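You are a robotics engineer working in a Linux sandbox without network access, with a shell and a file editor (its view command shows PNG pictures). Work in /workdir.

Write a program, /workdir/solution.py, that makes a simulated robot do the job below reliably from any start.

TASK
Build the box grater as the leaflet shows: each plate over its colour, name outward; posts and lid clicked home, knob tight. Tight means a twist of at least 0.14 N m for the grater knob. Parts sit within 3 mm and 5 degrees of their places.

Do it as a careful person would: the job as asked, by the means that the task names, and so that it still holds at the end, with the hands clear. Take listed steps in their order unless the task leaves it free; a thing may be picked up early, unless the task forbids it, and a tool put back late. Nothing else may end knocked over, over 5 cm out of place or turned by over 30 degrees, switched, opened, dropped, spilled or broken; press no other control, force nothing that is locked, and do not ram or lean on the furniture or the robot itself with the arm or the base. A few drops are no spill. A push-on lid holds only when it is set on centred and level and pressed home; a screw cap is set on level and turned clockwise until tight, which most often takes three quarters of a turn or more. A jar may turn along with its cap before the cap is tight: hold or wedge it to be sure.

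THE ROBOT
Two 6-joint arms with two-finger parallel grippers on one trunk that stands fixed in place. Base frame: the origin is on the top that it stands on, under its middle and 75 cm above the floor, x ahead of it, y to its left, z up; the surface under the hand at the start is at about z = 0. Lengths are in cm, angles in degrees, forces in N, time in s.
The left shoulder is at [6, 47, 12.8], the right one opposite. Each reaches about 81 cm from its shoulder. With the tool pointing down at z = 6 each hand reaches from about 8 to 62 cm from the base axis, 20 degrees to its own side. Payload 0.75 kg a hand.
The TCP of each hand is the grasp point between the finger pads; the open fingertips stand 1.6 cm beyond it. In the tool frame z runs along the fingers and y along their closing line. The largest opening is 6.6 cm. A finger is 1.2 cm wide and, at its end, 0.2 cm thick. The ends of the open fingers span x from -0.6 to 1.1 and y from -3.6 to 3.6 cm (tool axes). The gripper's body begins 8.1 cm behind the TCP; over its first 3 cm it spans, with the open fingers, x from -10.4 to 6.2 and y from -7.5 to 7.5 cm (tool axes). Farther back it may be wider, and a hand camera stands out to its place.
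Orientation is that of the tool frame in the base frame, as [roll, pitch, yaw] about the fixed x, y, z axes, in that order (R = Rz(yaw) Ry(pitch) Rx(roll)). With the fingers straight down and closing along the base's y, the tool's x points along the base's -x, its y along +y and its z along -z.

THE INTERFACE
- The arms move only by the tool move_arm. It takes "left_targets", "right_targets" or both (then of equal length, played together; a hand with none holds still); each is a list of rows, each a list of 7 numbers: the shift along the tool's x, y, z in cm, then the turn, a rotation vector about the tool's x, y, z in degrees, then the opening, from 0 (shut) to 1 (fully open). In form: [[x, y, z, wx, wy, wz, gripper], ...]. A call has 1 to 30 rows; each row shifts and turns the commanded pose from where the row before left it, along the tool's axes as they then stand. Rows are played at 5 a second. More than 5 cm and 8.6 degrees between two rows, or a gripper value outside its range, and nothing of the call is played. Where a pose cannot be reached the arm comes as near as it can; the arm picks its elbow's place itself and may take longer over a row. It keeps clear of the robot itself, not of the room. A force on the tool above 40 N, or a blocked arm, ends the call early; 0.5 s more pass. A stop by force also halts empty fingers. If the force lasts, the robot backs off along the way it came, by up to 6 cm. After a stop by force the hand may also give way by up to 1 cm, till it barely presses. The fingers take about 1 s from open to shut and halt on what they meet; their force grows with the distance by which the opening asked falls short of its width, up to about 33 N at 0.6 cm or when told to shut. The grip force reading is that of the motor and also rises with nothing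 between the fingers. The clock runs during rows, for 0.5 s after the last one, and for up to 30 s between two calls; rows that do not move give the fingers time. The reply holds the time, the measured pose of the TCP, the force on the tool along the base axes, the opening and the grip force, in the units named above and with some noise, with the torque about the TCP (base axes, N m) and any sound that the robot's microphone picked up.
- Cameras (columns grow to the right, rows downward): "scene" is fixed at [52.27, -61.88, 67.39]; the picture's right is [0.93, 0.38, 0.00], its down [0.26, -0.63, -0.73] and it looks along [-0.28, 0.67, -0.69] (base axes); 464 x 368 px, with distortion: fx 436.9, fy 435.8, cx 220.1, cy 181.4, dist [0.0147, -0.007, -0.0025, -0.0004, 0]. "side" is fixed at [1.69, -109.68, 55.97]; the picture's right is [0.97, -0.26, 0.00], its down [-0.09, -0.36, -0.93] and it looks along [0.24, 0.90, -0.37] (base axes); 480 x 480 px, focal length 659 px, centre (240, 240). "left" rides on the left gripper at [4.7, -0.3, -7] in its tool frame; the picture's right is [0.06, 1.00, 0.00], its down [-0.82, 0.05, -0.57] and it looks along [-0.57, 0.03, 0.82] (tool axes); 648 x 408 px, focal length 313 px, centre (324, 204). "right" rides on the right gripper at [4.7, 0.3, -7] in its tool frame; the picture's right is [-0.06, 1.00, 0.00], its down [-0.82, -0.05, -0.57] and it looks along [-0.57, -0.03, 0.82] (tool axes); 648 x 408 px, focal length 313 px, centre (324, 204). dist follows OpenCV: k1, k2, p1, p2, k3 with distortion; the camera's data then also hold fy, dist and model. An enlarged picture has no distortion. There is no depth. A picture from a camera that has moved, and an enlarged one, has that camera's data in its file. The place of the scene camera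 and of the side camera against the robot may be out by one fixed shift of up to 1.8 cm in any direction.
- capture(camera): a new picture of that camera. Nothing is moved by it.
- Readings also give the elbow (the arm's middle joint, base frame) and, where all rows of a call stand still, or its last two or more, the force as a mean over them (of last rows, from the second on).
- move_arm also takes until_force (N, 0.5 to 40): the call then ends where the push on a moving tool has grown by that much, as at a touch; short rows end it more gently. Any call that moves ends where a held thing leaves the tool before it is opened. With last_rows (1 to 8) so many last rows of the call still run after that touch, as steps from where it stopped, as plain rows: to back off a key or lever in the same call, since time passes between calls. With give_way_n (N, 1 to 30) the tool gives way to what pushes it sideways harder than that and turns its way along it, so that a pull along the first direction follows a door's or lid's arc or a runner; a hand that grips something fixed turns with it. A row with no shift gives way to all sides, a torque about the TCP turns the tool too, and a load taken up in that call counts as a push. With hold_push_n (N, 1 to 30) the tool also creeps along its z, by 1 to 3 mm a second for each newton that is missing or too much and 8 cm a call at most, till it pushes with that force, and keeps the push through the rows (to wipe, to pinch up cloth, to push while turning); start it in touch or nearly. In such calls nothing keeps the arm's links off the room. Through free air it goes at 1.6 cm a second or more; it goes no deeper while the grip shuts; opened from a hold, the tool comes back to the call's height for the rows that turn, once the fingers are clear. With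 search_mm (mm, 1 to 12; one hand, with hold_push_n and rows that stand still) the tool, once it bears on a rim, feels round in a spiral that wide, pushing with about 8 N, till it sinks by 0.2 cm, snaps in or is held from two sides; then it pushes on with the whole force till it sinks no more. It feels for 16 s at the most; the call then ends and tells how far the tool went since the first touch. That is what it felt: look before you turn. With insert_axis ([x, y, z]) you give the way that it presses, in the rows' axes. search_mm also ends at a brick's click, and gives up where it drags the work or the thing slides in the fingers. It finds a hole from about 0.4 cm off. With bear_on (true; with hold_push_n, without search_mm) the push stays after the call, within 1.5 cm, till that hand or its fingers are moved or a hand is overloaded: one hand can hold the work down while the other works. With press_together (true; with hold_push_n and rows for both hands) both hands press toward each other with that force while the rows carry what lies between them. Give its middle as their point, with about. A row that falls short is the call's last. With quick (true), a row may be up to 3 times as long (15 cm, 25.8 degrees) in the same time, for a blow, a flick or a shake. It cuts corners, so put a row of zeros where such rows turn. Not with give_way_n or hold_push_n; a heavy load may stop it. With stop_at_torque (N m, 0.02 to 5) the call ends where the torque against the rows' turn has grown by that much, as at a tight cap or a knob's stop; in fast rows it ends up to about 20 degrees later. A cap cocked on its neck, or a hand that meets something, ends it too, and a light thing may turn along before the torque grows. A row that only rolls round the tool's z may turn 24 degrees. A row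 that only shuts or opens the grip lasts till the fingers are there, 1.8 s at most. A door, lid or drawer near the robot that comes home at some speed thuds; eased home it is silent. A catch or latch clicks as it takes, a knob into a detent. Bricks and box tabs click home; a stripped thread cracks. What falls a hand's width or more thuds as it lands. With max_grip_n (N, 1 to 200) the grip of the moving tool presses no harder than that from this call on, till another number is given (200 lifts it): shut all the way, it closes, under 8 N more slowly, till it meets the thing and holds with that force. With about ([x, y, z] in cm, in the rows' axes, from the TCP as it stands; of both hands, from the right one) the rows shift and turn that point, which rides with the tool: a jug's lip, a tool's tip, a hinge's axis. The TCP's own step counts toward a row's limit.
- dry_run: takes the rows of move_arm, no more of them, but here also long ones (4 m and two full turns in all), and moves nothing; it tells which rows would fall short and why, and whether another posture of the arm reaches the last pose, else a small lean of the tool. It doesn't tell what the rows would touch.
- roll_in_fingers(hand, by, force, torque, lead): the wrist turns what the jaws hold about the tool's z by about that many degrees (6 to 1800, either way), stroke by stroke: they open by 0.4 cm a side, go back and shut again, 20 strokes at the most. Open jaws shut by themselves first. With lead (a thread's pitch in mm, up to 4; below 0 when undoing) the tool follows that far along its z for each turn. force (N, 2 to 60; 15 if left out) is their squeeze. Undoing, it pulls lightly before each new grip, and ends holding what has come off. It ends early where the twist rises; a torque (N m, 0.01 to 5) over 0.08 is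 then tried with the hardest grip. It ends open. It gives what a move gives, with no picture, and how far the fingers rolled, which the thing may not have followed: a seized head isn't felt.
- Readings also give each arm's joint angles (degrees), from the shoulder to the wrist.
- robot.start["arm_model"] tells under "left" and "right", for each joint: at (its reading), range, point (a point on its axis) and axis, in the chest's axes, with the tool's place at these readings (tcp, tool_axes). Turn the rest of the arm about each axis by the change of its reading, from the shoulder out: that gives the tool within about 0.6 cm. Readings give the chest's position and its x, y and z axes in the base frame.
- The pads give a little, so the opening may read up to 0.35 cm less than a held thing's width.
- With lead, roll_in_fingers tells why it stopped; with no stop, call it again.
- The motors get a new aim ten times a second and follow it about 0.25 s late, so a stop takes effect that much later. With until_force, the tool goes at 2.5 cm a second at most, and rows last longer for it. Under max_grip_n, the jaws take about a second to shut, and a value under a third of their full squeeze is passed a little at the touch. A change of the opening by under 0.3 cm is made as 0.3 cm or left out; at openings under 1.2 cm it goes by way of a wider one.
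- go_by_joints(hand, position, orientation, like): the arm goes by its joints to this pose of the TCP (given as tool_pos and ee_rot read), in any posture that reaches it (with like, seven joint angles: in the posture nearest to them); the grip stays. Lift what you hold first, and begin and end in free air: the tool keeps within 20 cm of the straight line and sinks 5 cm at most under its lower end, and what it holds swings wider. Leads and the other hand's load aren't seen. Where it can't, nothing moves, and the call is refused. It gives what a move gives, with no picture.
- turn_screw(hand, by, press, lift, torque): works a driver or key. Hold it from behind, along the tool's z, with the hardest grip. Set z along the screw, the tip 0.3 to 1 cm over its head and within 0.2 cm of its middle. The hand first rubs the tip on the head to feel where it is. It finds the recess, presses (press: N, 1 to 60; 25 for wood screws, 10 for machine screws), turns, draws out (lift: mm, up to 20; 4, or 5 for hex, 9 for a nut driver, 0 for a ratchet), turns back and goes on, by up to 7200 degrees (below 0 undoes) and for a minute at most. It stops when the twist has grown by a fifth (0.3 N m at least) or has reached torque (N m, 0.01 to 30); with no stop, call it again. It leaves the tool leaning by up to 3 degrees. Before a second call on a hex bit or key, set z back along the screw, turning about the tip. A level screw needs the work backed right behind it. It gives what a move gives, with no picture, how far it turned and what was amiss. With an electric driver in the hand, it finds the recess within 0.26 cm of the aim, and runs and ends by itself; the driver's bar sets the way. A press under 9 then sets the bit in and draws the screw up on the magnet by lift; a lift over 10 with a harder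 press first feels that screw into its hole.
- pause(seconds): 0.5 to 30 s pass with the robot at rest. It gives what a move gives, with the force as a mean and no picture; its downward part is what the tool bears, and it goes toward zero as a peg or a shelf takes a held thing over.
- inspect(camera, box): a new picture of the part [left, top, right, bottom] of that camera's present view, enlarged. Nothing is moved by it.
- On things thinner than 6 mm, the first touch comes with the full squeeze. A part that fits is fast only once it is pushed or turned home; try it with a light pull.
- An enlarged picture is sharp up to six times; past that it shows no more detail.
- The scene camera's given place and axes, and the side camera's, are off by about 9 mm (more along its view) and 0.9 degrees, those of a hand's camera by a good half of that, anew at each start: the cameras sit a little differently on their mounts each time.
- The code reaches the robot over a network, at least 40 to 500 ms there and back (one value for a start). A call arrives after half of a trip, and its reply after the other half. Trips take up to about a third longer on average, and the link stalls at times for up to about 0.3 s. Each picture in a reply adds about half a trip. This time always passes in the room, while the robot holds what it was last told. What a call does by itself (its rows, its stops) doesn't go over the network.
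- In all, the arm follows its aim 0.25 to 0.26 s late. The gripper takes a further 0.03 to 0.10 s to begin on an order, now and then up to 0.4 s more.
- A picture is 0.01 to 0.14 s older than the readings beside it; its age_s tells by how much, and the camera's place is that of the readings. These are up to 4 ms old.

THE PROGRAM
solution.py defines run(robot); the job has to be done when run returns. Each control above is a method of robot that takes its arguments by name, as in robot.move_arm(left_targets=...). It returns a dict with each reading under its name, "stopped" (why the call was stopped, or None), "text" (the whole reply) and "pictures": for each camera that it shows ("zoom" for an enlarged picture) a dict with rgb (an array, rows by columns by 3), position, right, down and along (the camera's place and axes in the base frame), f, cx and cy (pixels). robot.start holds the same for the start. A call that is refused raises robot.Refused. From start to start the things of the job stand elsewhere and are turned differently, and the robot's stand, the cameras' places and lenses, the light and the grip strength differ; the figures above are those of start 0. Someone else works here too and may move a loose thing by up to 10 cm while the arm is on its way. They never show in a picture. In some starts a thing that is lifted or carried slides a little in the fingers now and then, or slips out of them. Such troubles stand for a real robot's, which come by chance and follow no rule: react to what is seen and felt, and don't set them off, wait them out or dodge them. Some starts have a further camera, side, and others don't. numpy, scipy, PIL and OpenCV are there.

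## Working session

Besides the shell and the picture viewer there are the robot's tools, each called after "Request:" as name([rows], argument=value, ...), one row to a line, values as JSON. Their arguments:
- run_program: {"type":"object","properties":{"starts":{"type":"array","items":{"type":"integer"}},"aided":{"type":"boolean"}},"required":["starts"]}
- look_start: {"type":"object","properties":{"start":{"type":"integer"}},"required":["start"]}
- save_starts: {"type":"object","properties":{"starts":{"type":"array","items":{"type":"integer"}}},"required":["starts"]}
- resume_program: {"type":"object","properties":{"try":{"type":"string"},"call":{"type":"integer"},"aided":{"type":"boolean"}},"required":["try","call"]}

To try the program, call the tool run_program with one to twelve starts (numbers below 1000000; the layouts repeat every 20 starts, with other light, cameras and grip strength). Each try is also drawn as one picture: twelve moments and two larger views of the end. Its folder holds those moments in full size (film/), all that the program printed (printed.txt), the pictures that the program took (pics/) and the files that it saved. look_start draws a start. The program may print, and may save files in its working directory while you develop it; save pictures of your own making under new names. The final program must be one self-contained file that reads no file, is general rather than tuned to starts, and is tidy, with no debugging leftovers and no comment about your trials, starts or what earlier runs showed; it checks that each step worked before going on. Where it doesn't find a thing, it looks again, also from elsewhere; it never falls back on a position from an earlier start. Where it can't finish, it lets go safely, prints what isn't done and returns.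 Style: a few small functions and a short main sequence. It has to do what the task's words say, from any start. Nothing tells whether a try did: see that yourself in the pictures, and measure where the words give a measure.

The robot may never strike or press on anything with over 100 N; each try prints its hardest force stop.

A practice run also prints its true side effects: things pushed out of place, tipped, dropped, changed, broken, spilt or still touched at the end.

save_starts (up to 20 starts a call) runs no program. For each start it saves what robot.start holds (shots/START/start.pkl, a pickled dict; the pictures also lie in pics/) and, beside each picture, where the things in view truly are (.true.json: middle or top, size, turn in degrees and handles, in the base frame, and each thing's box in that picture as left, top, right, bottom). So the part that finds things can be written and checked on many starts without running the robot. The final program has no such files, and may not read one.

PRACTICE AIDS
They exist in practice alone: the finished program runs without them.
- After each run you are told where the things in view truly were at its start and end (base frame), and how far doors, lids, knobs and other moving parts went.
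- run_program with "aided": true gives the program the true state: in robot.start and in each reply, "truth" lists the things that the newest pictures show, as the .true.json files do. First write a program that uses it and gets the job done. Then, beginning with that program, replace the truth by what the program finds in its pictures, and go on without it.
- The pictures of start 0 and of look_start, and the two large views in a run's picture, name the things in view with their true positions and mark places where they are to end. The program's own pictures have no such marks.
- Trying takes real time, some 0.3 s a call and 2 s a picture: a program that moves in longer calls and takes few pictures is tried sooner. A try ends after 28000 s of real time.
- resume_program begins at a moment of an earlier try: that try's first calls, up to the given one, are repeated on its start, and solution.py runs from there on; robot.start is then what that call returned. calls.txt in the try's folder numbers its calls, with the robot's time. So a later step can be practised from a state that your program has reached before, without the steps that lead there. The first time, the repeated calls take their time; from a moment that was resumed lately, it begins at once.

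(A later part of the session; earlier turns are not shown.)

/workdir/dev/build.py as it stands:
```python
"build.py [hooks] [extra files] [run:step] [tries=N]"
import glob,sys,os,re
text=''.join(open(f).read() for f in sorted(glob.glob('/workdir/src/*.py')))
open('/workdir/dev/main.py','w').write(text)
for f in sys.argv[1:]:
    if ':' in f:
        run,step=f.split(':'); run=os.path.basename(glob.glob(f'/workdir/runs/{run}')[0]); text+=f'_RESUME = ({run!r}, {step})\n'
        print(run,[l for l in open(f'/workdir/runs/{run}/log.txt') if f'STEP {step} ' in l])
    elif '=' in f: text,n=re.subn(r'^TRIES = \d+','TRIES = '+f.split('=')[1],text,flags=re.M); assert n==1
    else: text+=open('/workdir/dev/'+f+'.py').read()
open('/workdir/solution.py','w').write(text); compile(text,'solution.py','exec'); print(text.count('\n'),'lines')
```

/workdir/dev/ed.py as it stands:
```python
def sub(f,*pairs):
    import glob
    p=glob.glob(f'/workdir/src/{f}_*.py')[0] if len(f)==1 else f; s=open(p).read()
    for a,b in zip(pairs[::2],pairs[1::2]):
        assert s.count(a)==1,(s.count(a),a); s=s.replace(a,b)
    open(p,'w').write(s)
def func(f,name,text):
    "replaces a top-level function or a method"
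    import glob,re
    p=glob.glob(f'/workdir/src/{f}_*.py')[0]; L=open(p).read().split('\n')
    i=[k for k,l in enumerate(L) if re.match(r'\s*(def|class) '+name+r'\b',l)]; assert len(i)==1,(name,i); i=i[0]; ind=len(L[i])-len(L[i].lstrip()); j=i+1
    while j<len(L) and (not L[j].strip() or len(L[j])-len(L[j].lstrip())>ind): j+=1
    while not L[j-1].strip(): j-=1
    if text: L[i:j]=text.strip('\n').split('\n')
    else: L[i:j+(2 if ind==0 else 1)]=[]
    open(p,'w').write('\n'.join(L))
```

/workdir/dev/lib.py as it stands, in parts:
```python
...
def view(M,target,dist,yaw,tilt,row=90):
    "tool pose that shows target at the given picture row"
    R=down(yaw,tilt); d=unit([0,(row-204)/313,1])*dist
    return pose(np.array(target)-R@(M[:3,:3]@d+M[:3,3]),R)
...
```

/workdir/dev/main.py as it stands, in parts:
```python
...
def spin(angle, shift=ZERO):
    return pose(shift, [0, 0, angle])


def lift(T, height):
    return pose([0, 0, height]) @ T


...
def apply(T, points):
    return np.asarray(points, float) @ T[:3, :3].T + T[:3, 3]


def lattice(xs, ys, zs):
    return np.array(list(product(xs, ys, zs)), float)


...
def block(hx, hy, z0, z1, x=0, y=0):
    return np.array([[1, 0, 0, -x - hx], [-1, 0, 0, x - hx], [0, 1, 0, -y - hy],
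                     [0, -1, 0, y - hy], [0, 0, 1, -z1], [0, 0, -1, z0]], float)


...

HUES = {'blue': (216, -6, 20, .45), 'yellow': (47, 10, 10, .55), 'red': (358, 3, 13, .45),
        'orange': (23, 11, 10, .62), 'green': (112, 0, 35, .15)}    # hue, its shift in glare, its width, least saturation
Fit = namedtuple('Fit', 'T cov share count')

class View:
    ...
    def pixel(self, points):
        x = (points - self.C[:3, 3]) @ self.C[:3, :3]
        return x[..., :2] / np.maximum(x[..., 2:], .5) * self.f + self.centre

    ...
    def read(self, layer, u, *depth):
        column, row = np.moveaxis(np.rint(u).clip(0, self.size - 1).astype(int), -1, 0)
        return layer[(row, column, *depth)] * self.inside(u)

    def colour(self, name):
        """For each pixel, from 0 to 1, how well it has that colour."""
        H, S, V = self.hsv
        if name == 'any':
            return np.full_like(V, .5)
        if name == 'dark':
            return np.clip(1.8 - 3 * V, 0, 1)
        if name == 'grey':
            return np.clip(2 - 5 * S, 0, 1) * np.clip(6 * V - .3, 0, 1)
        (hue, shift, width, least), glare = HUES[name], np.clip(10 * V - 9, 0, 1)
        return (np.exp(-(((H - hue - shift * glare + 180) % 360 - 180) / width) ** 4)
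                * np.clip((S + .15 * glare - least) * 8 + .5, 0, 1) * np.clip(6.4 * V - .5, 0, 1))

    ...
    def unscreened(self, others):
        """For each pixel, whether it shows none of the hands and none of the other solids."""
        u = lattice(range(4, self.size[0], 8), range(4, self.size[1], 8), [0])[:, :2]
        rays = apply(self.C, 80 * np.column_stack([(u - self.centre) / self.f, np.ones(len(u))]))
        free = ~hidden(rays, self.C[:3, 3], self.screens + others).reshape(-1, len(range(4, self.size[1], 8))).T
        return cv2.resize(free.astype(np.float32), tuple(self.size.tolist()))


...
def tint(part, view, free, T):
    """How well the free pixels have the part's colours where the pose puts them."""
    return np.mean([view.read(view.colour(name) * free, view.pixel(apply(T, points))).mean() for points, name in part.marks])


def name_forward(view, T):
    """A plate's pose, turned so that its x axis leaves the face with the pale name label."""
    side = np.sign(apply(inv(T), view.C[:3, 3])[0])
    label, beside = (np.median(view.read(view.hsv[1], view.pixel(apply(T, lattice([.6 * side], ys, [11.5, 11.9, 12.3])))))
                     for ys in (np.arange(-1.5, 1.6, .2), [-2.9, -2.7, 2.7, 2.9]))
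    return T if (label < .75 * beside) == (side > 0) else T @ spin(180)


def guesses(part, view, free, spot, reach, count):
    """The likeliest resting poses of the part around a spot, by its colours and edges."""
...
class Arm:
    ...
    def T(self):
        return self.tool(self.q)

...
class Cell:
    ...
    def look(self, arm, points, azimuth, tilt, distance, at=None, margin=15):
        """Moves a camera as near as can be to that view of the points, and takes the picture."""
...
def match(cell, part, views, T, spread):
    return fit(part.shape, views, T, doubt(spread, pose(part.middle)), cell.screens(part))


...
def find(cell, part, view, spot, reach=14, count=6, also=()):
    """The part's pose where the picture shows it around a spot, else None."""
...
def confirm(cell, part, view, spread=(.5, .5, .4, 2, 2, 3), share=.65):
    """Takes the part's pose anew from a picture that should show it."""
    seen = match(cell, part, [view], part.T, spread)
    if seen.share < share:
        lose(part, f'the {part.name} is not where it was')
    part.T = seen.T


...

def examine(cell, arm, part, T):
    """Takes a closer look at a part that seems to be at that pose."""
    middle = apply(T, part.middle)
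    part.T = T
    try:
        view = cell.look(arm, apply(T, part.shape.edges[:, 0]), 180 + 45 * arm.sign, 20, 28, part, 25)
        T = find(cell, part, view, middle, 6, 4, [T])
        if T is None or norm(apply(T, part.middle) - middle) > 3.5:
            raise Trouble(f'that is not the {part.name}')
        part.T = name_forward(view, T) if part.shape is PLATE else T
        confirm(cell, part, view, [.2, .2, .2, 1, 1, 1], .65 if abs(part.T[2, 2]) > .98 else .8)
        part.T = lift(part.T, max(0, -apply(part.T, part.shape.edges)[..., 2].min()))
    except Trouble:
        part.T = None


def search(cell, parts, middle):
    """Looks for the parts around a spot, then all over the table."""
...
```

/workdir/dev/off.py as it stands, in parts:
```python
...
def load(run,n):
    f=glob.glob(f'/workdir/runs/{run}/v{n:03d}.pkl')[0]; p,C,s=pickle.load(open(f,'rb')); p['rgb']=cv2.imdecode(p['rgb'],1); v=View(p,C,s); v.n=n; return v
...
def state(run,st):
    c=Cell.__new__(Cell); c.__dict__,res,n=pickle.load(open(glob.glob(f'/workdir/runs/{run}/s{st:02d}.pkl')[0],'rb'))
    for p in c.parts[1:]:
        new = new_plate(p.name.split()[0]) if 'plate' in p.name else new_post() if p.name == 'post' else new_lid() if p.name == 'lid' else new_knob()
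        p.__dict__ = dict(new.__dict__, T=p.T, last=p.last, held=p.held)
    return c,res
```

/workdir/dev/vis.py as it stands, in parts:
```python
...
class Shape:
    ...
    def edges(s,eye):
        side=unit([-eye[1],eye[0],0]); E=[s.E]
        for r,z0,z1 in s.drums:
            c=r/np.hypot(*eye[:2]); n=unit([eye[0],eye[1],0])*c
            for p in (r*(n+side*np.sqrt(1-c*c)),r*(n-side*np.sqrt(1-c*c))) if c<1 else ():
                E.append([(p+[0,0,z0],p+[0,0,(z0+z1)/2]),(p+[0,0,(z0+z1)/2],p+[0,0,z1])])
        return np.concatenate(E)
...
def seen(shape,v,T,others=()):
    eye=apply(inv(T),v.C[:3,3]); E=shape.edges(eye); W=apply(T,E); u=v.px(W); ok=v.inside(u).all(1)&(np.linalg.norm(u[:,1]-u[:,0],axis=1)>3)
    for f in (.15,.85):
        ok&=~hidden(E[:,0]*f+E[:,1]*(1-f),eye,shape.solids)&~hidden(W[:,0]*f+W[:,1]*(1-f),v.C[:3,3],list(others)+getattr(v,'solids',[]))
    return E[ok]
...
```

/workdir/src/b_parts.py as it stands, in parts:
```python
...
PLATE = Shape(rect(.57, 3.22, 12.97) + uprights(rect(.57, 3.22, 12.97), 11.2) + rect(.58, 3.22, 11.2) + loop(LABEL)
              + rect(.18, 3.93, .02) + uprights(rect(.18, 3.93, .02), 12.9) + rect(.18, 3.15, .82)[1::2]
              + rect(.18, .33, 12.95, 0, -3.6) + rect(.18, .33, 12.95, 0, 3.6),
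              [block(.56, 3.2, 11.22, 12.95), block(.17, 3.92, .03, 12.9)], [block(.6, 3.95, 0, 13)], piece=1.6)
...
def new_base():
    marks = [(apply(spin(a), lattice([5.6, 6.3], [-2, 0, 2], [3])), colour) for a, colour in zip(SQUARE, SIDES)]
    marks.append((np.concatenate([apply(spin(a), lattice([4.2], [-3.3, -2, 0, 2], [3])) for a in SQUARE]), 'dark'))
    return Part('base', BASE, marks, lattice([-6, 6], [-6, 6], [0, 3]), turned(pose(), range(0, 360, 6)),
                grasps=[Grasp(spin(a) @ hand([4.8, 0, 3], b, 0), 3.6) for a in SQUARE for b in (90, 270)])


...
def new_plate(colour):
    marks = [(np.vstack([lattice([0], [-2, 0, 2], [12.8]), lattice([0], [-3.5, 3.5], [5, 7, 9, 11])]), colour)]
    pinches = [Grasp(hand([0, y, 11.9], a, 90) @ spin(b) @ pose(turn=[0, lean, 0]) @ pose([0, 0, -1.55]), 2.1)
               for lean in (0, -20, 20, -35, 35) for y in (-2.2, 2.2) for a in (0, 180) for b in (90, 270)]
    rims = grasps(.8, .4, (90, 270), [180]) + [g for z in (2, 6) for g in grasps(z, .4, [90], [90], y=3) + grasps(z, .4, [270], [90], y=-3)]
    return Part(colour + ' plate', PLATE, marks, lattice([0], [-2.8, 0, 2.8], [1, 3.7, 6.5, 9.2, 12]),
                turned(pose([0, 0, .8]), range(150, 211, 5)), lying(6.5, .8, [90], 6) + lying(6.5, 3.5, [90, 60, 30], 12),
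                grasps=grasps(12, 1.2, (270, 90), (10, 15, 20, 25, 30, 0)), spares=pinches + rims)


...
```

View /workdir/dev/m1.png

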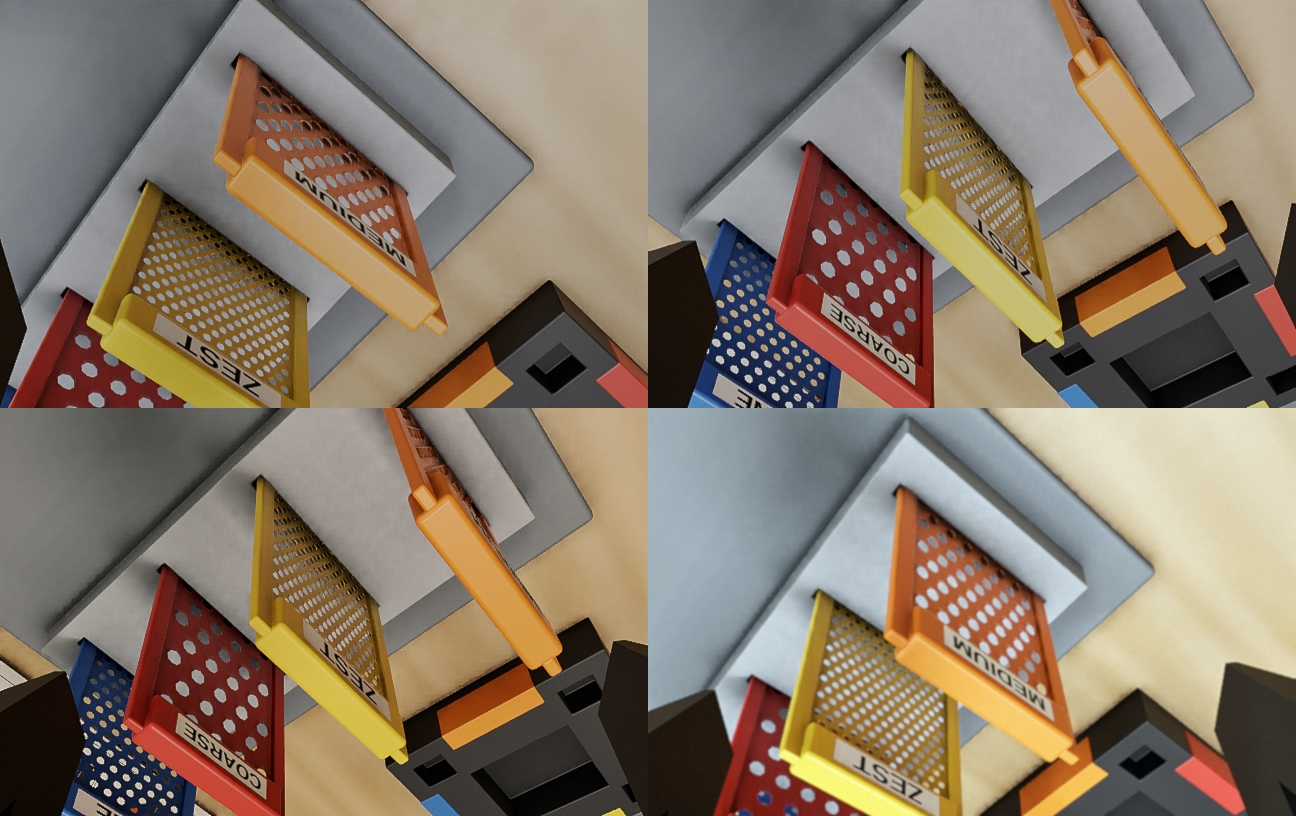

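```bash
cd /workdir/dev; cat > t18.py <<'E'
from off import *
import re,os,main
D=[]
for f in sorted(glob.glob('/workdir/runs/05[0-5]_start*/s03.pkl')):
    run=f.split('/')[-2]; L=open(f'/workdir/runs/{run}/log.txt').read().split('\n')
    try: c,res=state(run,3)
    except Exception as e: continue
    P={p.name:p for p in c.parts}
    for k,l in enumerate(L):
        if 'STEP 3' in l: break
        if '  name ' not in l: continue
        m=re.search(r'find ([a-z ]+) (\d+) ',L[k-1]); p=P[m.group(1)]; v=load(run,int(m.group(2)))
        if run.endswith('63') and 'red' in p.name: continue
        D.append((run,p.name.split()[0],[np.array([v.read(l,v.pixel(apply(p.T,pts))) for l in v.hsv]) for pts in (lattice([-.3,.3],[-2.8,-1,1,2.8],[12.9]),lattice([0],[-3.5,3.5],[5,7,9,11]))],np.percentile(v.hsv[2],99.5)))
pickle.dump(D,open('t18.pkl','wb')); print(len(D))
for col in ('yellow','orange'):
    print(col)
    for run,n,(a,b),vm in D:
        if n==col: print(run[4:],np.median(a,1),np.median(b,1),round(vm,2))
E
python3 t18.py
```

```text
127
yellow
start25 [52.62  0.65  0.9 ] [37.1   0.85  0.59] 0.9
start27 [55.01  0.46  1.  ] [39.03  0.81  0.69] 1.0
start30 [53.99  0.62  0.98] [39.37  0.78  0.62] 0.99
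start31 [48.52  0.71  0.92] [35.91  0.89  0.57] 0.92
start32 [52.06  0.55  0.92] [39.29  0.82  0.66] 0.92
start33 [51.18  0.65  0.98] [36.37  0.85  0.63] 0.98
start34 [52.22  0.65  0.98] [37.75  0.8   0.58] 0.98
start35 [54.45  0.61  0.88] [38.63  0.85  0.47] 0.87
start36 [57.12  0.55  0.89] [40.74  0.75  0.54] 0.9
start37 [59.64  0.6   1.  ] [39.15  0.83  0.72] 1.0
start0 [50.62  0.65  0.88] [35.33  0.77  0.46] 0.88
start1 [53.85  0.64  0.85] [38.4   0.86  0.49] 0.85
start2 [59.94  0.39  1.  ] [40.07  0.76  0.74] 1.0
start3 [55.23  0.61  0.99] [40.83  0.82  0.6 ] 1.0
start31 [48.55  0.71  0.92] [36.    0.88  0.56] 0.92
start34 [52.16  0.65  0.98] [37.48  0.81  0.58] 0.98
start4 [53.66  0.61  0.96] [37.69  0.82  0.55] 0.97
start6 [55.06  0.5   1.  ] [40.4   0.8   0.61] 1.0
start8 [55.86  0.57  0.85] [40.18  0.83  0.48] 0.85
start9 [51.97  0.62  0.89] [37.38  0.79  0.52] 0.9
start31 [48.58  0.71  0.92] [36.09  0.9   0.57] 0.92
start34 [52.17  0.65  0.98] [37.42  0.8   0.58] 0.98
start45 [58.52  0.56  1.  ] [37.91  0.83  0.61] 1.0
start47 [49.42  0.68  0.95] [36.19  0.84  0.63] 0.95
start50 [53.65  0.42  0.78] [40.23  0.72  0.57] 0.78
start52 [59.31  0.5   0.95] [42.13  0.79  0.65] 0.95
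start55 [51.43  0.53  0.94] [37.51  0.83  0.58] 0.94
start56 [49.17  0.64  0.84] [35.94  0.79  0.51] 0.85
start58 [53.36  0.54  0.97] [37.62  0.77  0.6 ] 0.97
start59 [52.01  0.65  0.9 ] [37.71  0.86  0.58] 0.91
start61 [51.25  0.68  0.9 ] [37.46  0.87  0.51] 0.91
start63 [49.6   0.66  0.91] [36.7   0.85  0.52] 0.91
orange
start25 [33.51  0.7   0.85] [19.45  0.86  0.56] 0.88
start27 [37.37  0.56  0.98] [20.3   0.83  0.67] 0.99
start30 [34.89  0.61  0.92] [19.84  0.76  0.59] 0.94
start31 [32.29  0.75  0.97] [18.95  0.87  0.6 ] 0.99
start32 [36.5   0.62  0.9 ] [20.72  0.84  0.63] 0.91
start33 [32.89  0.7   0.94] [17.85  0.84  0.57] 0.97
start34 [34.76  0.63  0.98] [19.5   0.77  0.61] 0.98
start35 [36.51  0.64  0.9 ] [19.71  0.83  0.51] 0.92
start36 [37.68  0.53  0.83] [20.27  0.77  0.55] 0.85
start37 [35.42  0.71  1.  ] [19.15  0.87  0.62] 1.0
start0 [33.24  0.69  0.97] [16.8   0.82  0.48] 0.98
start1 [35.07  0.69  0.88] [19.61  0.82  0.52] 0.89
start2 [42.02  0.57  1.  ] [19.29  0.82  0.69] 1.0
start3 [35.87  0.65  0.92] [19.66  0.8   0.55] 0.94
start31 [32.26  0.75  0.97] [18.98  0.88  0.62] 0.99
start34 [34.77  0.63  0.98] [19.43  0.78  0.61] 0.98
start4 [35.69  0.65  0.95] [17.97  0.8   0.52] 0.96
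start6 [36.78  0.58  0.87] [19.31  0.8   0.54] 0.89
start8 [37.59  0.63  0.92] [20.21  0.8   0.57] 0.94
start9 [34.2   0.59  0.93] [19.14  0.74  0.59] 0.95
start31 [32.36  0.75  0.97] [18.93  0.87  0.59] 0.99
start34 [34.9   0.64  0.98] [19.47  0.78  0.61] 0.98
start45 [35.77  0.64  0.92] [18.76  0.81  0.56] 0.94
start47 [33.38  0.71  0.99] [19.22  0.84  0.69] 1.0
start50 [34.66  0.43  0.75] [19.58  0.72  0.54] 0.76
start52 [39.94  0.57  0.97] [20.9   0.79  0.66] 0.98
start55 [35.75  0.6   0.97] [19.27  0.84  0.61] 0.97
start56 [32.89  0.61  0.93] [18.66  0.78  0.59] 0.94
start58 [36.59  0.58  0.96] [18.65  0.76  0.61] 0.97
start59 [35.54  0.71  0.95] [19.7   0.88  0.61] 0.96
start61 [33.36  0.72  0.94] [19.19  0.85  0.52] 0.95
start63 [29.63  0.72  0.86] [17.95  0.84  0.51] 0.89
```

```bash
cd /workdir/dev; cat > t7.py <<'E'
from off import *
import re,main
from multiprocessing import Pool
def scored(cell,part,view,spot,reach,count,also=()):
    free=view.unscreened([]); spread=[.5,.5,.5,3,3,4]
    fits=[match(cell,part,[view],T,spread) for T in [*also,*guesses(part,view,free,spot,reach,count)]]
    return sorted(((f.share*min(1,f.count/30)*tint(part,view,free,f.T),f.T) for f in fits),key=first,reverse=True)
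def job(run):
    c,res=state(run,3); out=[]; parts={p.name:p for p in c.parts}; parts['base']=new_base(); parts['base'].T=c.grater.T; c.parts=[]; T0=c.grater.T
    for l in open(f'/workdir/runs/{run}/log.txt'):
        if 'STEP 3' in l: break
        m=re.search(r'find ([a-z ]+) (\d+) \[([^\]]*)\] (.*)',l)
        if not m or m.group(1) in ('post rack','lid'): continue
        p=parts[m.group(1)]; p.last=None; spot=np.array(m.group(3).split(),float); v=load(run,int(m.group(2)))
        if p.name=='base' and v.n>4: continue
        c.boards=[block(40,20,0,2.8,T0[0,3],T0[1,3]-28)] if 'plate' in p.name else []
        wide=spot[2]==0 and not(p.name=='base' and v.n>2)
        S=scored(c,p,v,spot,*((14,6) if wide else (6,4)))
        ok=[norm(apply(T,p.middle)-apply(p.T,p.middle))<3 and (p.name!='base' or T[:3,0]@p.T[:3,0]>.9) for s,T in S]
        out.append((run,p.name,v.n,wide,not m.group(4).startswith('None'),max([s for (s,T),o in zip(S,ok) if o],default=0),max([s for (s,T),o in zip(S,ok) if not o],default=0)))
    return out
if __name__=='__main__':
  with Pool(2) as P: R=sum(P.map(job,[f.split('/')[-2] for f in sorted(glob.glob('/workdir/runs/05[05]_start*/s03.pkl'))]),[])
  for n in sorted({r[1] for r in R}):
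    for w in (True,False):
        A=np.array([r[5:] for r in R if r[1]==n and r[3]==w and r[4]]); print(n,w,len(A),'right',np.percentile(A[:,0],[0,10,50]),'wrong',np.percentile(A[:,1],[50,90,100]),'margin',np.sort(A[:,0]-A[:,1])[:3])
  for r in R:
    if r[4]!=(max(r[5:])>.25) or r[6]>max(.25,r[5]): print(r)
E
time OMP_NUM_THREADS=1 python3 t7.py
python3 - <<'E'
from ed import *
sub('c','''HUES = {'blue': (216, -6, 20, .45), 'yellow': (47, 10, 10, .55), 'red': (358, 3, 13, .45),
        'orange': (23, 11, 10, .62), 'green': (112, 0, 35, .15)}    # hue, its shift in glare, its width, least saturation
''','''# For each colour: its hue, the hue's shift in glare, its width, and the least saturation.
HUES = {'blue': (216, -6, 20, .45), 'yellow': (39, 15, 10, .57), 'red': (358, 3, 13, .45),
        'orange': (20, 15, 10, .62), 'green': (112, 0, 35, .15)}
''','np.clip(10 * V - 9, 0, 1)','np.clip(5 * V / V.max() - 3.7, 0, 1)')
sub('b','''    marks = [(np.vstack([lattice([0], [-2, 0, 2], [12.8]), lattice([0], [-3.5, 3.5], [5, 7, 9, 11])]), colour)]
''','''    marks = [(lattice([-.3, .3], [-2.8, -1, 1, 2.8], [12.9]), colour), (lattice([0], [-3.5, 3.5], [5, 7, 9, 11]), colour)]
''')
E
python3 build.py hooks;  OMP_NUM_THREADS=1 python3 t7.py
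```

```text
base True 22 right [0.14 0.3  0.89] wrong [0.18 0.81 0.89] margin [-0.75 -0.61 -0.61]
base False 66 right [0.   0.66 0.9 ] wrong [0.14 0.26 0.95] margin [-0.95 -0.94 -0.94]
blue plate True 22 right [0.79 0.8  0.87] wrong [0.   0.12 0.43] margin [0.37 0.59 0.74]
blue plate False 22 right [0.89 0.94 0.97] wrong [0.   0.37 0.58] margin [0.36 0.57 0.6 ]
knob True 22 right [0.86 0.88 0.94] wrong [0. 0. 0.] margin [0.86 0.87 0.87]
knob False 21 right [0.72 0.94 0.98] wrong [0. 0. 0.] margin [0.72 0.92 0.94]
orange plate True 22 right [0.49 0.52 0.74] wrong [0.09 0.31 0.36] margin [0.34 0.41 0.44]
orange plate False 22 right [0.51 0.73 0.86] wrong [0.   0.38 0.66] margin [0.31 0.43 0.47]
red plate True 22 right [0.8  0.85 0.9 ] wrong [0.24 0.39 0.42] margin [0.43 0.47 0.52]
red plate False 22 right [0.73 0.81 0.87] wrong [0.27 0.42 0.46] margin [0.34 0.38 0.42]
yellow plate True 22 right [0.35 0.36 0.49] wrong [0.14 0.17 0.22] margin [0.16 0.24 0.25]
yellow plate False 22 right [0.43 0.44 0.59] wrong [0.   0.19 0.31] margin [0.25 0.25 0.27]
('050_start31', 'base', 1, True, True, np.float64(0.2659975844760274), np.float64(0.872748076915741))
('050_start31', 'base', 2, np.False_, True, 0, np.float64(0.9389657974243164))
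('050_start31', 'base', 3, False, True, np.float64(0.25833044201135635), np.float64(0.9519489407539368))
('050_start31', 'base', 4, False, True, np.float64(0.19204468821937387), np.float64(0.9201237559318542))
('050_start37', 'base', 1, True, True, np.float64(0.1371586338636723), np.float64(0.8851001980484173))
('055_start31', 'base', 1, True, True, np.float64(0.2659975844760274), np.float64(0.872748076915741))
('055_start31', 'base', 2, np.False_, True, 0, np.float64(0.9389446377754211))
('055_start31', 'base', 3, False, True, 0, np.float64(0.9539089202880859))
('055_start31', 'base', 4, False, True, np.float64(0.18242492628368465), np.float64(0.9202278256416321))
1472 lines
base True 22 right [0.14 0.22 0.95] wrong [0.18 0.88 0.96] margin [-0.81 -0.81 -0.8 ]
base False 66 right [0.   0.9  0.97] wrong [0.09 0.28 0.97] margin [-0.97 -0.97 -0.94]
blue plate True 22 right [0.85 0.86 0.9 ] wrong [0.11 0.25 0.44] margin [0.49 0.64 0.66]
blue plate False 22 right [0.9  0.93 0.98] wrong [0.   0.37 0.39] margin [0.51 0.56 0.57]
knob True 22 right [0.86 0.88 0.94] wrong [0. 0. 0.] margin [0.86 0.87 0.87]
knob False 21 right [0.72 0.94 0.98] wrong [0. 0. 0.] margin [0.72 0.92 0.94]
orange plate True 22 right [0.43 0.49 0.96] wrong [0.06 0.4  0.49] margin [0.17 0.41 0.42]
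orange plate False 22 right [0.6  0.9  0.97] wrong [0.   0.42 0.55] margin [0.33 0.43 0.52]
red plate True 22 right [0.5  0.86 0.92] wrong [0.35 0.47 0.55] margin [0.29 0.38 0.45]
red plate False 22 right [0.79 0.85 0.91] wrong [0.33 0.45 0.56] margin [0.41 0.46 0.47]
yellow plate True 22 right [0.6  0.75 0.94] wrong [0.17 0.2  0.22] margin [0.48 0.55 0.58]
yellow plate False 22 right [0.72 0.9  0.95] wrong [0.   0.37 0.39] margin [0.52 0.55 0.58]
('050_start31', 'base', 1, True, True, np.float64(0.13756905530774316), np.float64(0.9523600339889526))
('050_start31', 'base', 2, np.False_, True, 0, np.float64(0.9715182185173035))
('050_start31', 'base', 3, False, True, 0, np.float64(0.9429584741592407))
('050_start31', 'base', 4, False, True, np.float64(0.21179372241551225), np.float64(0.9419540166854858))
('050_start37', 'base', 1, True, True, np.float64(0.15926714780482842), np.float64(0.9621084928512573))
('055_start31', 'base', 1, True, True, np.float64(0.13756905530774316), np.float64(0.9523600339889526))
('055_start31', 'base', 2, np.False_, True, 0, np.float64(0.9708678126335144))
('055_start31', 'base', 3, False, True, 0, np.float64(0.9429309964179993))
('055_start31', 'base', 4, False, True, np.float64(0.19847523454915394), np.float64(0.9439552426338196))
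real	3m23.867s
user	6m5.151s
sys	0m4.085s
```

```bash
cd /workdir; dev/lg 055_start31 0 70 160 | grep -v "head pan" | grep -E "find base|TROUBLE|STEP|cal" | head -40;  dev/lg 050_start37 0 40 160 | grep -E "find base|TROUBLE|STEP" | head -8
```

```text
[0 0s] STEP 1 find_base 
[5 8s] find base 1 [31.43 -6.36 0. ] [ 32.62 -15.48 0.01 -3.68 -0.25 1.93] 3.1
[7 15s] find base 2 [ 32.61 -15.38 1.5 ] [ 31.79 -14.7 -1.37 -4.52 0.33 1.81] 1.3
[9 21s] find base 3 [ 31.81 -14.68 0. ] [ 32.06 -15.09 0.06 -4.4 0.38 2.38] 0.7
[9 21s] fit calibrate base [3] [ 0. -0. -0. -0.06 -0.01 -0.01] 1.0 88 at [ 32.06 -15.09 0.06]
[11 24s] find base 4 [ 31.81 -14.68 0. ] [ 32.31 -15.32 0.44 -4.73 0.05 2.04] 0.8
[11 24s] fit calibrate base [4] [ 0. -0. -0. -0.04 -0. -0. ] 1.0 93 at [ 32.31 -15.32 0.44]
[13 30s] find base 5 [ 31.81 -14.68 0. ] [ 31.74 -14.6 -1.15 -4.23 0.41 2.06] 0.8
[13 30s] fit calibrate base [5] [ 0.01 0.01 -0.01 0.01 -0.02 0. ] 1.0 94 at [ 31.75 -14.59 -1.16]
[15 36s] find base 6 [ 31.81 -14.68 0. ] [ 28.89 -13.66 -0.42 -2.4 3.24 3.66] 0.8
[15 36s] fit calibrate base [6] [-0. 0.01 -0.01 0.02 0.03 0.01] 1.0 88 at [ 28.89 -13.65 -0.44]
[17 40s] find base 7 [ 31.81 -14.68 0. ] [ 29.65 -14.37 -0.12 -3.44 3.04 2.87] 0.8
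[17 40s] fit calibrate base [7] [-0. 0. -0. 0. 0.04 0.01] 1.0 94 at [ 29.64 -14.37 -0.12]
[19 45s] find base 8 [ 31.81 -14.68 0. ] [ 31.05 -14.54 -0.26 -3.57 1.76 2.33] 0.9
[19 45s] fit calibrate base [8] [-0. -0. 0.01 -0.06 0.05 0. ] 1.0 89 at [ 31.04 -14.54 -0.26]
[22 54s] find base 9 [ 31.81 -14.68 0. ] [ 32.67 -11.53 0.31 1.19 -3.34 2.26] 0.9
[22 54s] fit calibrate base [9] [-0. 0. 0. 0.01 -0.02 0.01] 1.0 93 at [ 32.67 -11.53 0.32]
[24 58s] find base 10 [ 31.81 -14.68 0. ] [ 32.58 -11.45 0.02 1.49 -3.22 3.03] 0.9
[24 58s] fit calibrate base [10] [ 0. -0. -0. -0. -0.05 0.01] 1.0 84 at [ 32.58 -11.45 0.01]
[26 62s] find base 11 [ 31.81 -14.68 0. ] [ 32.49 -11.27 -1.04 2.45 -2.36 2.9 ] 0.8
[26 62s] fit calibrate base [11] [-0. -0. -0. 0. 0.01 -0.01] 0.99 83 at [ 32.49 -11.27 -1.05]
[28 66s] find base 12 [ 31.81 -14.68 0. ] [ 32.38 -11.06 -1.57 3.03 -2. 2.48] 0.9
[28 66s] fit calibrate base [12] [-0. -0.01 -0.01 -0.02 0.02 -0. ] 1.0 89 at [ 32.38 -11.07 -1.58]
[30 70s] find base 13 [ 31.81 -14.68 0. ] [ 32.52 -11.26 -0.52 2. -2.88 2.19] 0.9
[30 70s] fit calibrate base [13] [ 0. -0. -0. -0. -0.02 0.01] 0.99 80 at [ 32.52 -11.26 -0.53]
[30 70s] cal [ 32.14 -11.82 1.01 -2.45 0.04 -0.05 4.27 0.02 -3.15 0.21 0.11 0.03 0.13 -0.12 -0.05 0.06 -0.03 0.23 1.38 -4.61 1.38 0.06 -0.17 -0.22 0.5 -0.18 -0.
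[30 70s] STEP 2 survey 
[51 127s] STEP 3 place_base 
[51 127s] STEP 4 install post
[0 0s] STEP 1 find_base 
[5 8s] find base 1 [29.8 4.65 0. ] (array([23.43, -0.24, -0.12, 1.18, 3.19, -1.21]), np.float32(0.89)) 2.8
[7 14s] find base 2 [23.51 -0.27 1.38] (array([24.38, -0.13, 0.13, 1.12, 3.22, -0.2 ]), np.float32(0.92)) 0.6
[10 23s] find base 3 [24.38 -0.13 0. ] (array([26.1 , -4.32, -0.72, -2.25, 1.53, 1.12]), np.float32(0.99)) 0.7
[12 26s] find base 4 [24.38 -0.13 0. ] (array([26.22, -4.46, -0.7 , -2.92, 1.11, 0.75]), np.float32(0.95)) 0.7
[14 31s] find base 5 [24.38 -0.13 0. ] (array([26.23, -4.24, -1.37, -2.78, 1.83, 0.24]), np.float32(0.95)) 0.6
[16 36s] find base 6 [24.38 -0.13 0. ] (array([25.11, -3.38, -1.13, -2.14, 3.04, 1.09]), np.float32(0.96)) 0.8
[18 39s] find base 7 [24.38 -0.13 0. ] (array([25.47, -3.79, -0.79, -2.82, 2.71, 0.73]), np.float32(0.82)) 0.7
```

```bash
cd /workdir/dev; python3 - <<'E'
from ed import *
func('e','examine','''
def examine(cell, arm, part, T):
    """Takes a closer look at a part that seems to be at that pose, and a second one at a plate that shows no name."""
    middle, part.T, found = apply(T, part.middle), T, None
    with suppress(Trouble):
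        for swing in (45, 130):
            view = cell.look(arm, apply(T, part.shape.edges[:, 0]), 180 + swing * arm.sign, 20, 28, part, 25)
            T = find(cell, part, view, middle, 6, 4, [T])
            if T is None or norm(apply(T, part.middle) - middle) > 3.5:
                break
            part.T, named = name_forward(view, T) if part.shape is PLATE else (T, True)
            confirm(cell, part, view, [.2, .2, .2, 1, 1, 1], .65 if abs(T[2, 2]) > .98 else .8)
            found = lift(part.T, max(0, -apply(part.T, part.shape.edges)[..., 2].min()))
            if named:
                break
    part.T = found
''')
sub('c','''turned so that its x axis leaves the face with the pale name label."""''','''turned so that its x axis leaves the face with the pale name label, and whether that is seen."""''',
'''    return T if (label < .75 * beside) == (side > 0) else T @ spin(180)
''','''    named = label < .75 * beside
    return T @ spin(0 if named == (side > 0) else 180), named
''')
E
cd ..; dev/lg 055_start45 0 2000 180 | grep -v "head pan" | awk '/STEP 12/,/STEP 13/' | grep -v "fit measure"; dev/lg 055_start45 0 2000 180 | grep -E "find lid|confirm lid" | head -4
```

```text
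[265 551s] STEP 12 install lid
[266 555s] take lid left z [-0.59 -0.42 -0.7 ] x [ 0.57 0.4 -0.72]
[268 561s] fit confirm lid [64] [-0.26 0.88 0.79 -0.9 -3.19 -0.1 ] 0.36 64 at [28.06 19.73 1.31]
[268 561s] TROUBLE install lid Trouble('the lid is not where it was')
[270 567s] find lid 65 [28.78 19.16 1.22] [ 31.32 12.73 0.7 0.11 0.76 -56.56] 1.3
[272 570s] find lid 66 [28.78 19.16 0. ] [ 31.26 12.74 2.38 -157.71 84.77 4.03] 4.1
[274 578s] find lid 67 [31.24 12.77 1.68] [ 31.38 12.77 0.75 -0.01 0.52 -56.52] 1.2
[274 578s] fit confirm lid [67] [ 0. 0. -0.01 0.01 -0.03 -0. ] 1.0 82 at [31.38 12.77 0.74]
[274 578s] take lid left z [-0.68 -0.22 -0.7 ] x [ 0.67 0.23 -0.71]
[276 585s] fit confirm lid [68] [-0.03 -0.07 0.05 0.61 -0.69 -0.04] 0.87 62 at [31.31 12.76 0.79]
[279 590s] gap 2.48 grip 32.3
[282 597s] held [-0.06 -0.04 -0.05 0.35 0.18 -0.04]
[285 603s] fit watch grater [70] [-0.02 0.08 -0.07 0.15 0.27 -0.42] 0.94 95 at [31.38 -7.05 -0.07]
[287 608s] fit watch grater [71] [ 0.03 0.16 -0.14 0.09 0.19 -0.11] 0.95 145 at [31.43 -6.97 -0.14]
[287 608s] fit align lid [70, 71] [ 0.07 -0.08 -0.01 -0.19 -0.94 0.04] 0.83 142 at [31.47 -7.14 18.21]
[287 608s] fit align lid [70, 71] [ 0.07 -0.11 0.01 -0.13 -1.06 0.28] 0.85 143 at [31.48 -7.16 18.23]
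[287 608s] fit align lid [70, 71] [ 0.25 0.61 0.18 14.73 -3.53 0.49] 0.82 150 at [31.47 -7.18 18.36]
[287 608s] fit align lid [70, 71] [ -0.12 -0.86 0.3 -14.67 4.09 0.21] 0.85 145 at [31.47 -7.2 18.35]
[287 608s] fit align lid [70, 71] [ 0.34 0.24 -0.12 11.74 -6.13 0.61] 0.58 141 at [31.35 -8.36 18.43]
[287 608s] fit align lid [70, 71] [ -0.48 -1.5 -0.69 -14.02 5.02 -1.07] 0.53 136 at [31.45 -6.53 17.17]
[287 608s] held [-0.17 0.11 -0.01 -0.07 -0.23 -0.39]
[290 614s] push [-0.07 -0.12 0.3 -0.39 0.33 0.29] 0.0 z 16.9
[291 616s] guide -10.0 [-0.06 -0.12 0.37]
[292 618s] ! ['heard: snap']
[292 618s] guide -16.0 [-0.03 -0.07 0.3 ]
[296 622s] fit confirm lid [72] [ 0.05 0.07 -0.18 0.46 -0.37 -0.12] 0.87 62 at [31.4 -7.05 16.62]
[296 622s] STEP 13 install knob
[34 76s] find lid 14 [33.37 14.85 0. ] [28.72 19.2 0.85 0.64 0.09 35.28] 1.3
[36 82s] find lid 16 [28.73 19.2 1.55] [28.77 19.16 0.52 -0.57 0.8 35.01] 0.8
[36 82s] fit confirm lid [16] [-0. -0. -0. -0.01 0.01 -0.01] 0.95 88 at [28.77 19.15 0.52]
[268 561s] fit confirm lid [64] [-0.26 0.88 0.79 -0.9 -3.19 -0.1 ] 0.36 64 at [28.06 19.73 1.31]
```

```bash
cd /workdir; for f in runs/*/log.txt; do r=$(basename $(dirname $f)); case $r in 054*|053*|052*|051*) continue;; esac; grep -H "TROUBLE" $f | grep -i -E "left the|slip|not where|missed" | sed "s/runs\///; s/\/log.txt:/ /" | cut -c1-170; done | tail -40; cat dev/drop.py; ls runs | wc -l; du -sh runs
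```

```text
040_start0 [54 151s] TROUBLE install post Trouble('the post is not where it was')
040_start3 [115 281s] TROUBLE install post Trouble('the base is not where it was')
041_start3 [274 604s] TROUBLE install lid Trouble('stopped in row 6 (left hand): the held thing left the tool; the commanded pose is now the measured one')
041_start4 [242 511s] TROUBLE install red plate Trouble('the red plate is not where it was')
041_start6 [197 452s] TROUBLE install blue plate Trouble('the blue plate is not where it was')
043_start4 [242 511s] TROUBLE install red plate Trouble('the red plate is not where it was')
050_start31 [117 274s] TROUBLE install post Trouble('the base is not where it was')
055_start31 [109 266s] TROUBLE install post Trouble('stopped in row 6 (left hand): the held thing left the tool; the commanded pose is now the measured one')
055_start31 [133 339s] TROUBLE install post Trouble('stopped in row 10 (left hand): the held thing left the tool; the commanded pose is now the measured one')
055_start45 [268 561s] TROUBLE install lid Trouble('the lid is not where it was')
_fetch, _left = fetch, {}
def fetch(cell, part, way):
    arm = _fetch(cell, part, way); rng = np.random.default_rng(int(_tm.time() * 1000) % 2 ** 31)
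    if _left.setdefault(id(part), int(rng.random() < _DROPS[part.name.split()[-1]])) > 0:
        _left[id(part)] -= 1
        turn = comfort(cell, arm, part, part.held, way)[1]; cell.park(arm.mate)
        path = cell.route(arm, way[-1] @ turn @ inv(part.held)); n = int(rng.uniform(0, .8) * len(path))
        arm.follow(path[:n + 1][::2] + [path[n]])
        say('DROP', part.name, unpose(arm.T @ part.held), loud=True); arm.grip(arm.gap + 1.5); arm.grip(0)
        raise Trouble('dropped on purpose')
    return arm
_DROPS = dict(post=.2, plate=.3, lid=.5, knob=.7)
100
3.9G	runs
```

```bash
cd /workdir; dev/lg 055_start31 100 175 200 | grep -v "head pan" | grep -v -E "fit (measure|watch|align)"; ls runs | tr '\n' ' '
```

```text
[102 250s] fit confirm post [33] [ 0.01 -0.19 -0.11 -0.04 -1.26 1.02] 0.96 46 at [ 36.61 -16. -0.31]
[102 250s] STEP 6 install post
[102 250s] take post left z [ 0.02 -0.64 -0.77] x [-0.03 0.77 -0.64]
[104 255s] fit confirm post [34] [-0.07 -0.14 -0.08 -0.33 -0.08 -0.29] 1.0 31 at [45.46 6.8 0.72]
[107 261s] gap 1.76 grip 27.0
[109 266s] ! ['stopped in row 6 (left hand): the held thing left the tool; the commanded pose is now the measured one']
[109 266s] TROUBLE install post Trouble('stopped in row 6 (left hand): the held thing left the tool; the commanded pose is now the measured one')
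[114 274s] find post 35 [38.91 2.5 8. ] [ 42.65 -2.35 2.39 -69.73 64.57 77.55] 1.7
[116 280s] find post 36 [38.91 2.5 0. ] [ 41.73 5.32 2.93 -72.86 62.55 68.5 ] 6.5
[118 290s] find post 37 [41.26 13.3 3.15] [ 42.47 5.41 0.95 -72.69 67.76 68.5 ] 2.1
[118 290s] fit confirm post [37] [ 0.07 -0.04 0. -0.12 -0.19 -0.08] 0.91 65 at [42.51 5.41 0.88]
[118 290s] poke left [42.22 3.61 0. ] z [ 0.32 -0.12 -0.94]
[122 308s] guide -2.0 [-0.31 -1.14 0.88]
[123 310s] TROUBLE install post Trouble('the post has been pushed into the open')
[127 322s] find post 38 [42.22 19.41 1.1 ] [ 42.46 11.14 1.47 -70.53 68.73 70.51] 2.0
[127 322s] fit confirm post [38] [-0.01 0.01 0.01 -0.05 -0.1 -0.12] 0.96 76 at [42.45 11.16 1.48]
[127 322s] take post left z [-0. -0. -1.] x [ 0.03 -1. 0. ]
[129 330s] fit confirm post [39] [ 0.28 0.07 0.08 -0.73 -1.64 1.52] 1.0 26 at [42.38 11.23 1.2 ]
[132 336s] gap 1.72 grip 26.7
[133 339s] ! ['stopped in row 10 (left hand): the held thing left the tool; the commanded pose is now the measured one']
[133 339s] TROUBLE install post Trouble('stopped in row 10 (left hand): the held thing left the tool; the commanded pose is now the measured one')
[138 350s] find post 40 [42.38 11.2 8. ] [ 47.87 5.72 1.48 -71.96 71.36 67.05] 1.6
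[140 355s] find post 41 [42.38 11.2 0. ] [ 42.17 12.1 1.77 -73.53 67.88 65.71] 6.3
[142 365s] find post 42 [42.07 20.09 1.41] [ 42.4 11.81 1.45 -71. 70.51 69.96] 1.8
[142 365s] fit confirm post [42] [ 0. -0. -0. 0.02 0.03 0.01] 0.97 78 at [42.41 11.81 1.45]
[142 365s] take post left z [-0.01 -0.03 -1. ] x [ 0.02 -1. 0.03]
[144 374s] fit confirm post [43] [-0.06 0. 0.13 -1.76 -1.73 0.27] 1.0 26 at [42.4 11.95 1.5 ]
[147 379s] gap 1.72 grip 26.5
[151 394s] held [ 0.03 0.14 0.02 0.01 -0.03 -0.14]
[156 406s] held [ 0.24 0.02 -0.41 -0.05 0.35 -0.21]
[159 418s] guide -3.0 [ 0. 0.07 -0.25]
[160 419s] guide -10.0 [ 0.01 -0.12 0.21]
[161 421s] ! ['heard: snap']
[161 421s] guide -16.0 [-0.02 0.03 0.12]
[165 426s] fit confirm post [47] [ 0.27 -0.05 0.22 0.1 0.46 -0.63] 1.0 26 at [27.36 -7.41 1.63]
[165 426s] STEP 7 install post
[165 426s] take post left z [ 0.03 -0.82 -0.57] x [-0.02 0.57 -0.82]
[167 431s] fit confirm post [48] [-0.09 0.11 0.11 1.22 -0.09 -2.32] 1.0 55 at [45.62 2.05 0.91]
[170 437s] gap 1.72 grip 27.2
[173 442s] held [ 0.17 0.03 0.07 -0.22 -0.16 0.36]
002_start4 003_start4 004_start4 005_start4 006_start0 006_start2 006_start3 007_start1 008_start1 008_start8 009_start1 009_start8 010_start13 011_start1 012_start1 013_start1 014_start1 015_start1 016_start1 017_start1 018_start0 018_start2 018_start3 019_start1 020_start1 021_start1 022_start1 023_start1 024_start1 025_start1 026_start1 027_start1 028_start1 029_start1 030_start1 031_start1 032_start1 033_start1 034_start1 035_start1 036_start1 037_start1 038_start1 039_start2 039_start9 040_start0 040_start2 040_start3 040_start9 041_start0 041_start13 041_start17 041_start19 041_start2 041_start3 041_start4 041_start6 042_start2 043_start4 044_start1 045_start1 046_start2 047_start2 048_start2 049_start2 050_start25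 050_start27 050_start30 050_start31 050_start32 050_start33 050_start34 050_start35 050_start36 050_start37 051_start30 052_start30 053_start30 054_start0 054_start1 054_start2 054_start3 054_start31 054_start34 054_start4 054_start6 054_start8 054_start9 055_start31 055_start34 055_start45 055_start47 055_start50 055_start52 055_start55 055_start56 055_start58 055_start59 055_start61 055_start63 
```

```bash
cd /workdir; dev/lg 041_start3 268 280 200 | grep -v "head pan" | head -12; grep -l "left the tool" runs/*/log.txt runs/*/printed.txt 2>/dev/null | tr '\n' ' '; ls runs/055_start31; grep -n "" runs/055_start31/calls.txt | sed -n '108,112p;131,135p' | cut -c1-260
```

```text
[272 599s] gap 2.47 grip 31.2
[274 604s] ! ['stopped in row 6 (left hand): the held thing left the tool; the commanded pose is now the measured o']
[274 604s] TROUBLE install lid Trouble('stopped in row 6 (left hand): the held thing left the tool; the commanded pose is now the measured one')
[279 615s] fit confirm lid [65] [-1.14 -1.21 0.66 1.32 -2.57 -3.25] 0.35 91 at [30.67 7.38 15.81]
runs/041_start3/log.txt runs/055_start31/log.txt runs/041_start3/printed.txt runs/055_start31/printed.txt calls.txt
film
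film.png
log.txt
o002_confirm_base.jpg
o003_calibrate_base.jpg
o004_calibrate_base.jpg
o005_calibrate_base.jpg
o006_calibrate_base.jpg
o007_calibrate_base.jpg
o008_calibrate_base.jpg
o009_calibrate_base.jpg
o010_calibrate_base.jpg
o011_calibrate_base.jpg
o012_calibrate_base.jpg
o013_calibrate_base.jpg
o015_confirm_rack.jpg
o016_confirm_lid.jpg
o018_confirm_knob.jpg
o020_confirm_plate.jpg
o021_confirm_plate.jpg
o022_confirm_plate.jpg
o023_confirm_plate.jpg
o024_confirm_post.jpg
o025_held.jpg
o026_held.jpg
o026_watch_base.jpg
o027_held.jpg
o027_watch_base.jpg
o028_confirm_post.jpg
o029_confirm_post.jpg
o030_held.jpg
o031_held.jpg
o031_watch_grater.jpg
o032_held.jpg
o032_watch_grater.jpg
o033_confirm_post.jpg
o034_confirm_post.jpg
o037_confirm_post.jpg
o038_confirm_post.jpg
o039_confirm_post.jpg
o042_confirm_post.jpg
o043_confirm_post.jpg
o044_held.jpg
o045_held.jpg
o045_watch_grater.jpg
o046_held.jpg
o046_watch_grater.jpg
o047_confirm_post.jpg
o048_confirm_post.jpg
o049_held.jpg
o050_held.jpg
o050_watch_grater.jpg
o051_held.jpg
o051_watch_grater.jpg
o052_confirm_post.jpg
o053_confirm_plate.jpg
o054_held.jpg
o055_held.jpg
o055_watch_grater.jpg
o056_held.jpg
o056_watch_grater.jpg
o057_confirm_plate.jpg
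o058_confirm_plate.jpg
o059_held.jpg
o060_held.jpg
o060_watch_grater.jpg
o061_held.jpg
o061_watch_grater.jpg
o062_confirm_plate.jpg
o063_confirm_plate.jpg
o064_held.jpg
o065_held.jpg
o065_watch_grater.jpg
o066_held.jpg
o066_watch_grater.jpg
o067_confirm_plate.jpg
o068_confirm_plate.jpg
o069_held.jpg
o070_held.jpg
o070_watch_grater.jpg
o071_held.jpg
o071_watch_grater.jpg
o072_held.jpg
o073_held.jpg
o073_watch_grater.jpg
o074_held.jpg
o074_watch_grater.jpg
o075_confirm_plate.jpg
o076_confirm_lid.jpg
o077_held.jpg
o078_held.jpg
o078_watch_grater.jpg
o079_held.jpg
o079_watch_grater.jpg
o080_confirm_lid.jpg
o081_confirm_knob.jpg
o082_held.jpg
o083_held.jpg
o083_watch_grater.jpg
o084_held.jpg
o084_watch_grater.jpg
o085_confirm_knob.jpg
o086_confirm_knob.jpg
o087_confirm_knob.jpg
o088_confirm_knob.jpg
o089_confirm_knob.jpg
o090_confirm_knob.jpg
o091_confirm_knob.jpg
o092_confirm_knob.jpg
o093_confirm_knob.jpg
pics
printed.txt
s01.pkl
s02.pkl
s03.pkl
s04.pkl
s05.pkl
s06.pkl
s07.pkl
s08.pkl
s09.pkl
s10.pkl
s11.pkl
s12.pkl
s13.pkl
solution.py
v001.pkl
v002.pkl
v003.pkl
v004.pkl
v005.pkl
v006.pkl
v007.pkl
v008.pkl
v009.pkl
v010.pkl
v011.pkl
v012.pkl
v013.pkl
v014.pkl
v015.pkl
v016.pkl
v017.pkl
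v018.pkl
v019.pkl
v020.pkl
v021.pkl
v022.pkl
v023.pkl
v024.pkl
v025.pkl
v026.pkl
v027.pkl
v028.pkl
v029.pkl
v030.pkl
v031.pkl
v032.pkl
v033.pkl
v034.pkl
v035.pkl
v036.pkl
v037.pkl
v038.pkl
v039.pkl
v040.pkl
v041.pkl
v042.pkl
v043.pkl
v044.pkl
v045.pkl
v046.pkl
v047.pkl
v048.pkl
v049.pkl
v050.pkl
v051.pkl
v052.pkl
v053.pkl
v054.pkl
v055.pkl
v056.pkl
v057.pkl
v058.pkl
v059.pkl
v060.pkl
v061.pkl
v062.pkl
v063.pkl
v064.pkl
v065.pkl
v066.pkl
v067.pkl
v068.pkl
v069.pkl
v070.pkl
v071.pkl
v072.pkl
v073.pkl
v074.pkl
v075.pkl
v076.pkl
v077.pkl
v078.pkl
v079.pkl
v080.pkl
v081.pkl
v082.pkl
v083.pkl
v084.pkl
v085.pkl
v086.pkl
v087.pkl
v088.pkl
v089.pkl
v090.pkl
v091.pkl
v092.pkl
v093.pkl
108:108 263.4 s move_arm
109:109 265.8 s move_arm
110:110 267.4 s move_arm
111:111 268.5 s go_by_joints
112:112 270.7 s move_arm
131:131 334.6 s move_arm
132:132 336.0 s move_arm
133:133 339.1 s move_arm
134:134 340.7 s move_arm
135:135 341.6 s go_by_joints
```

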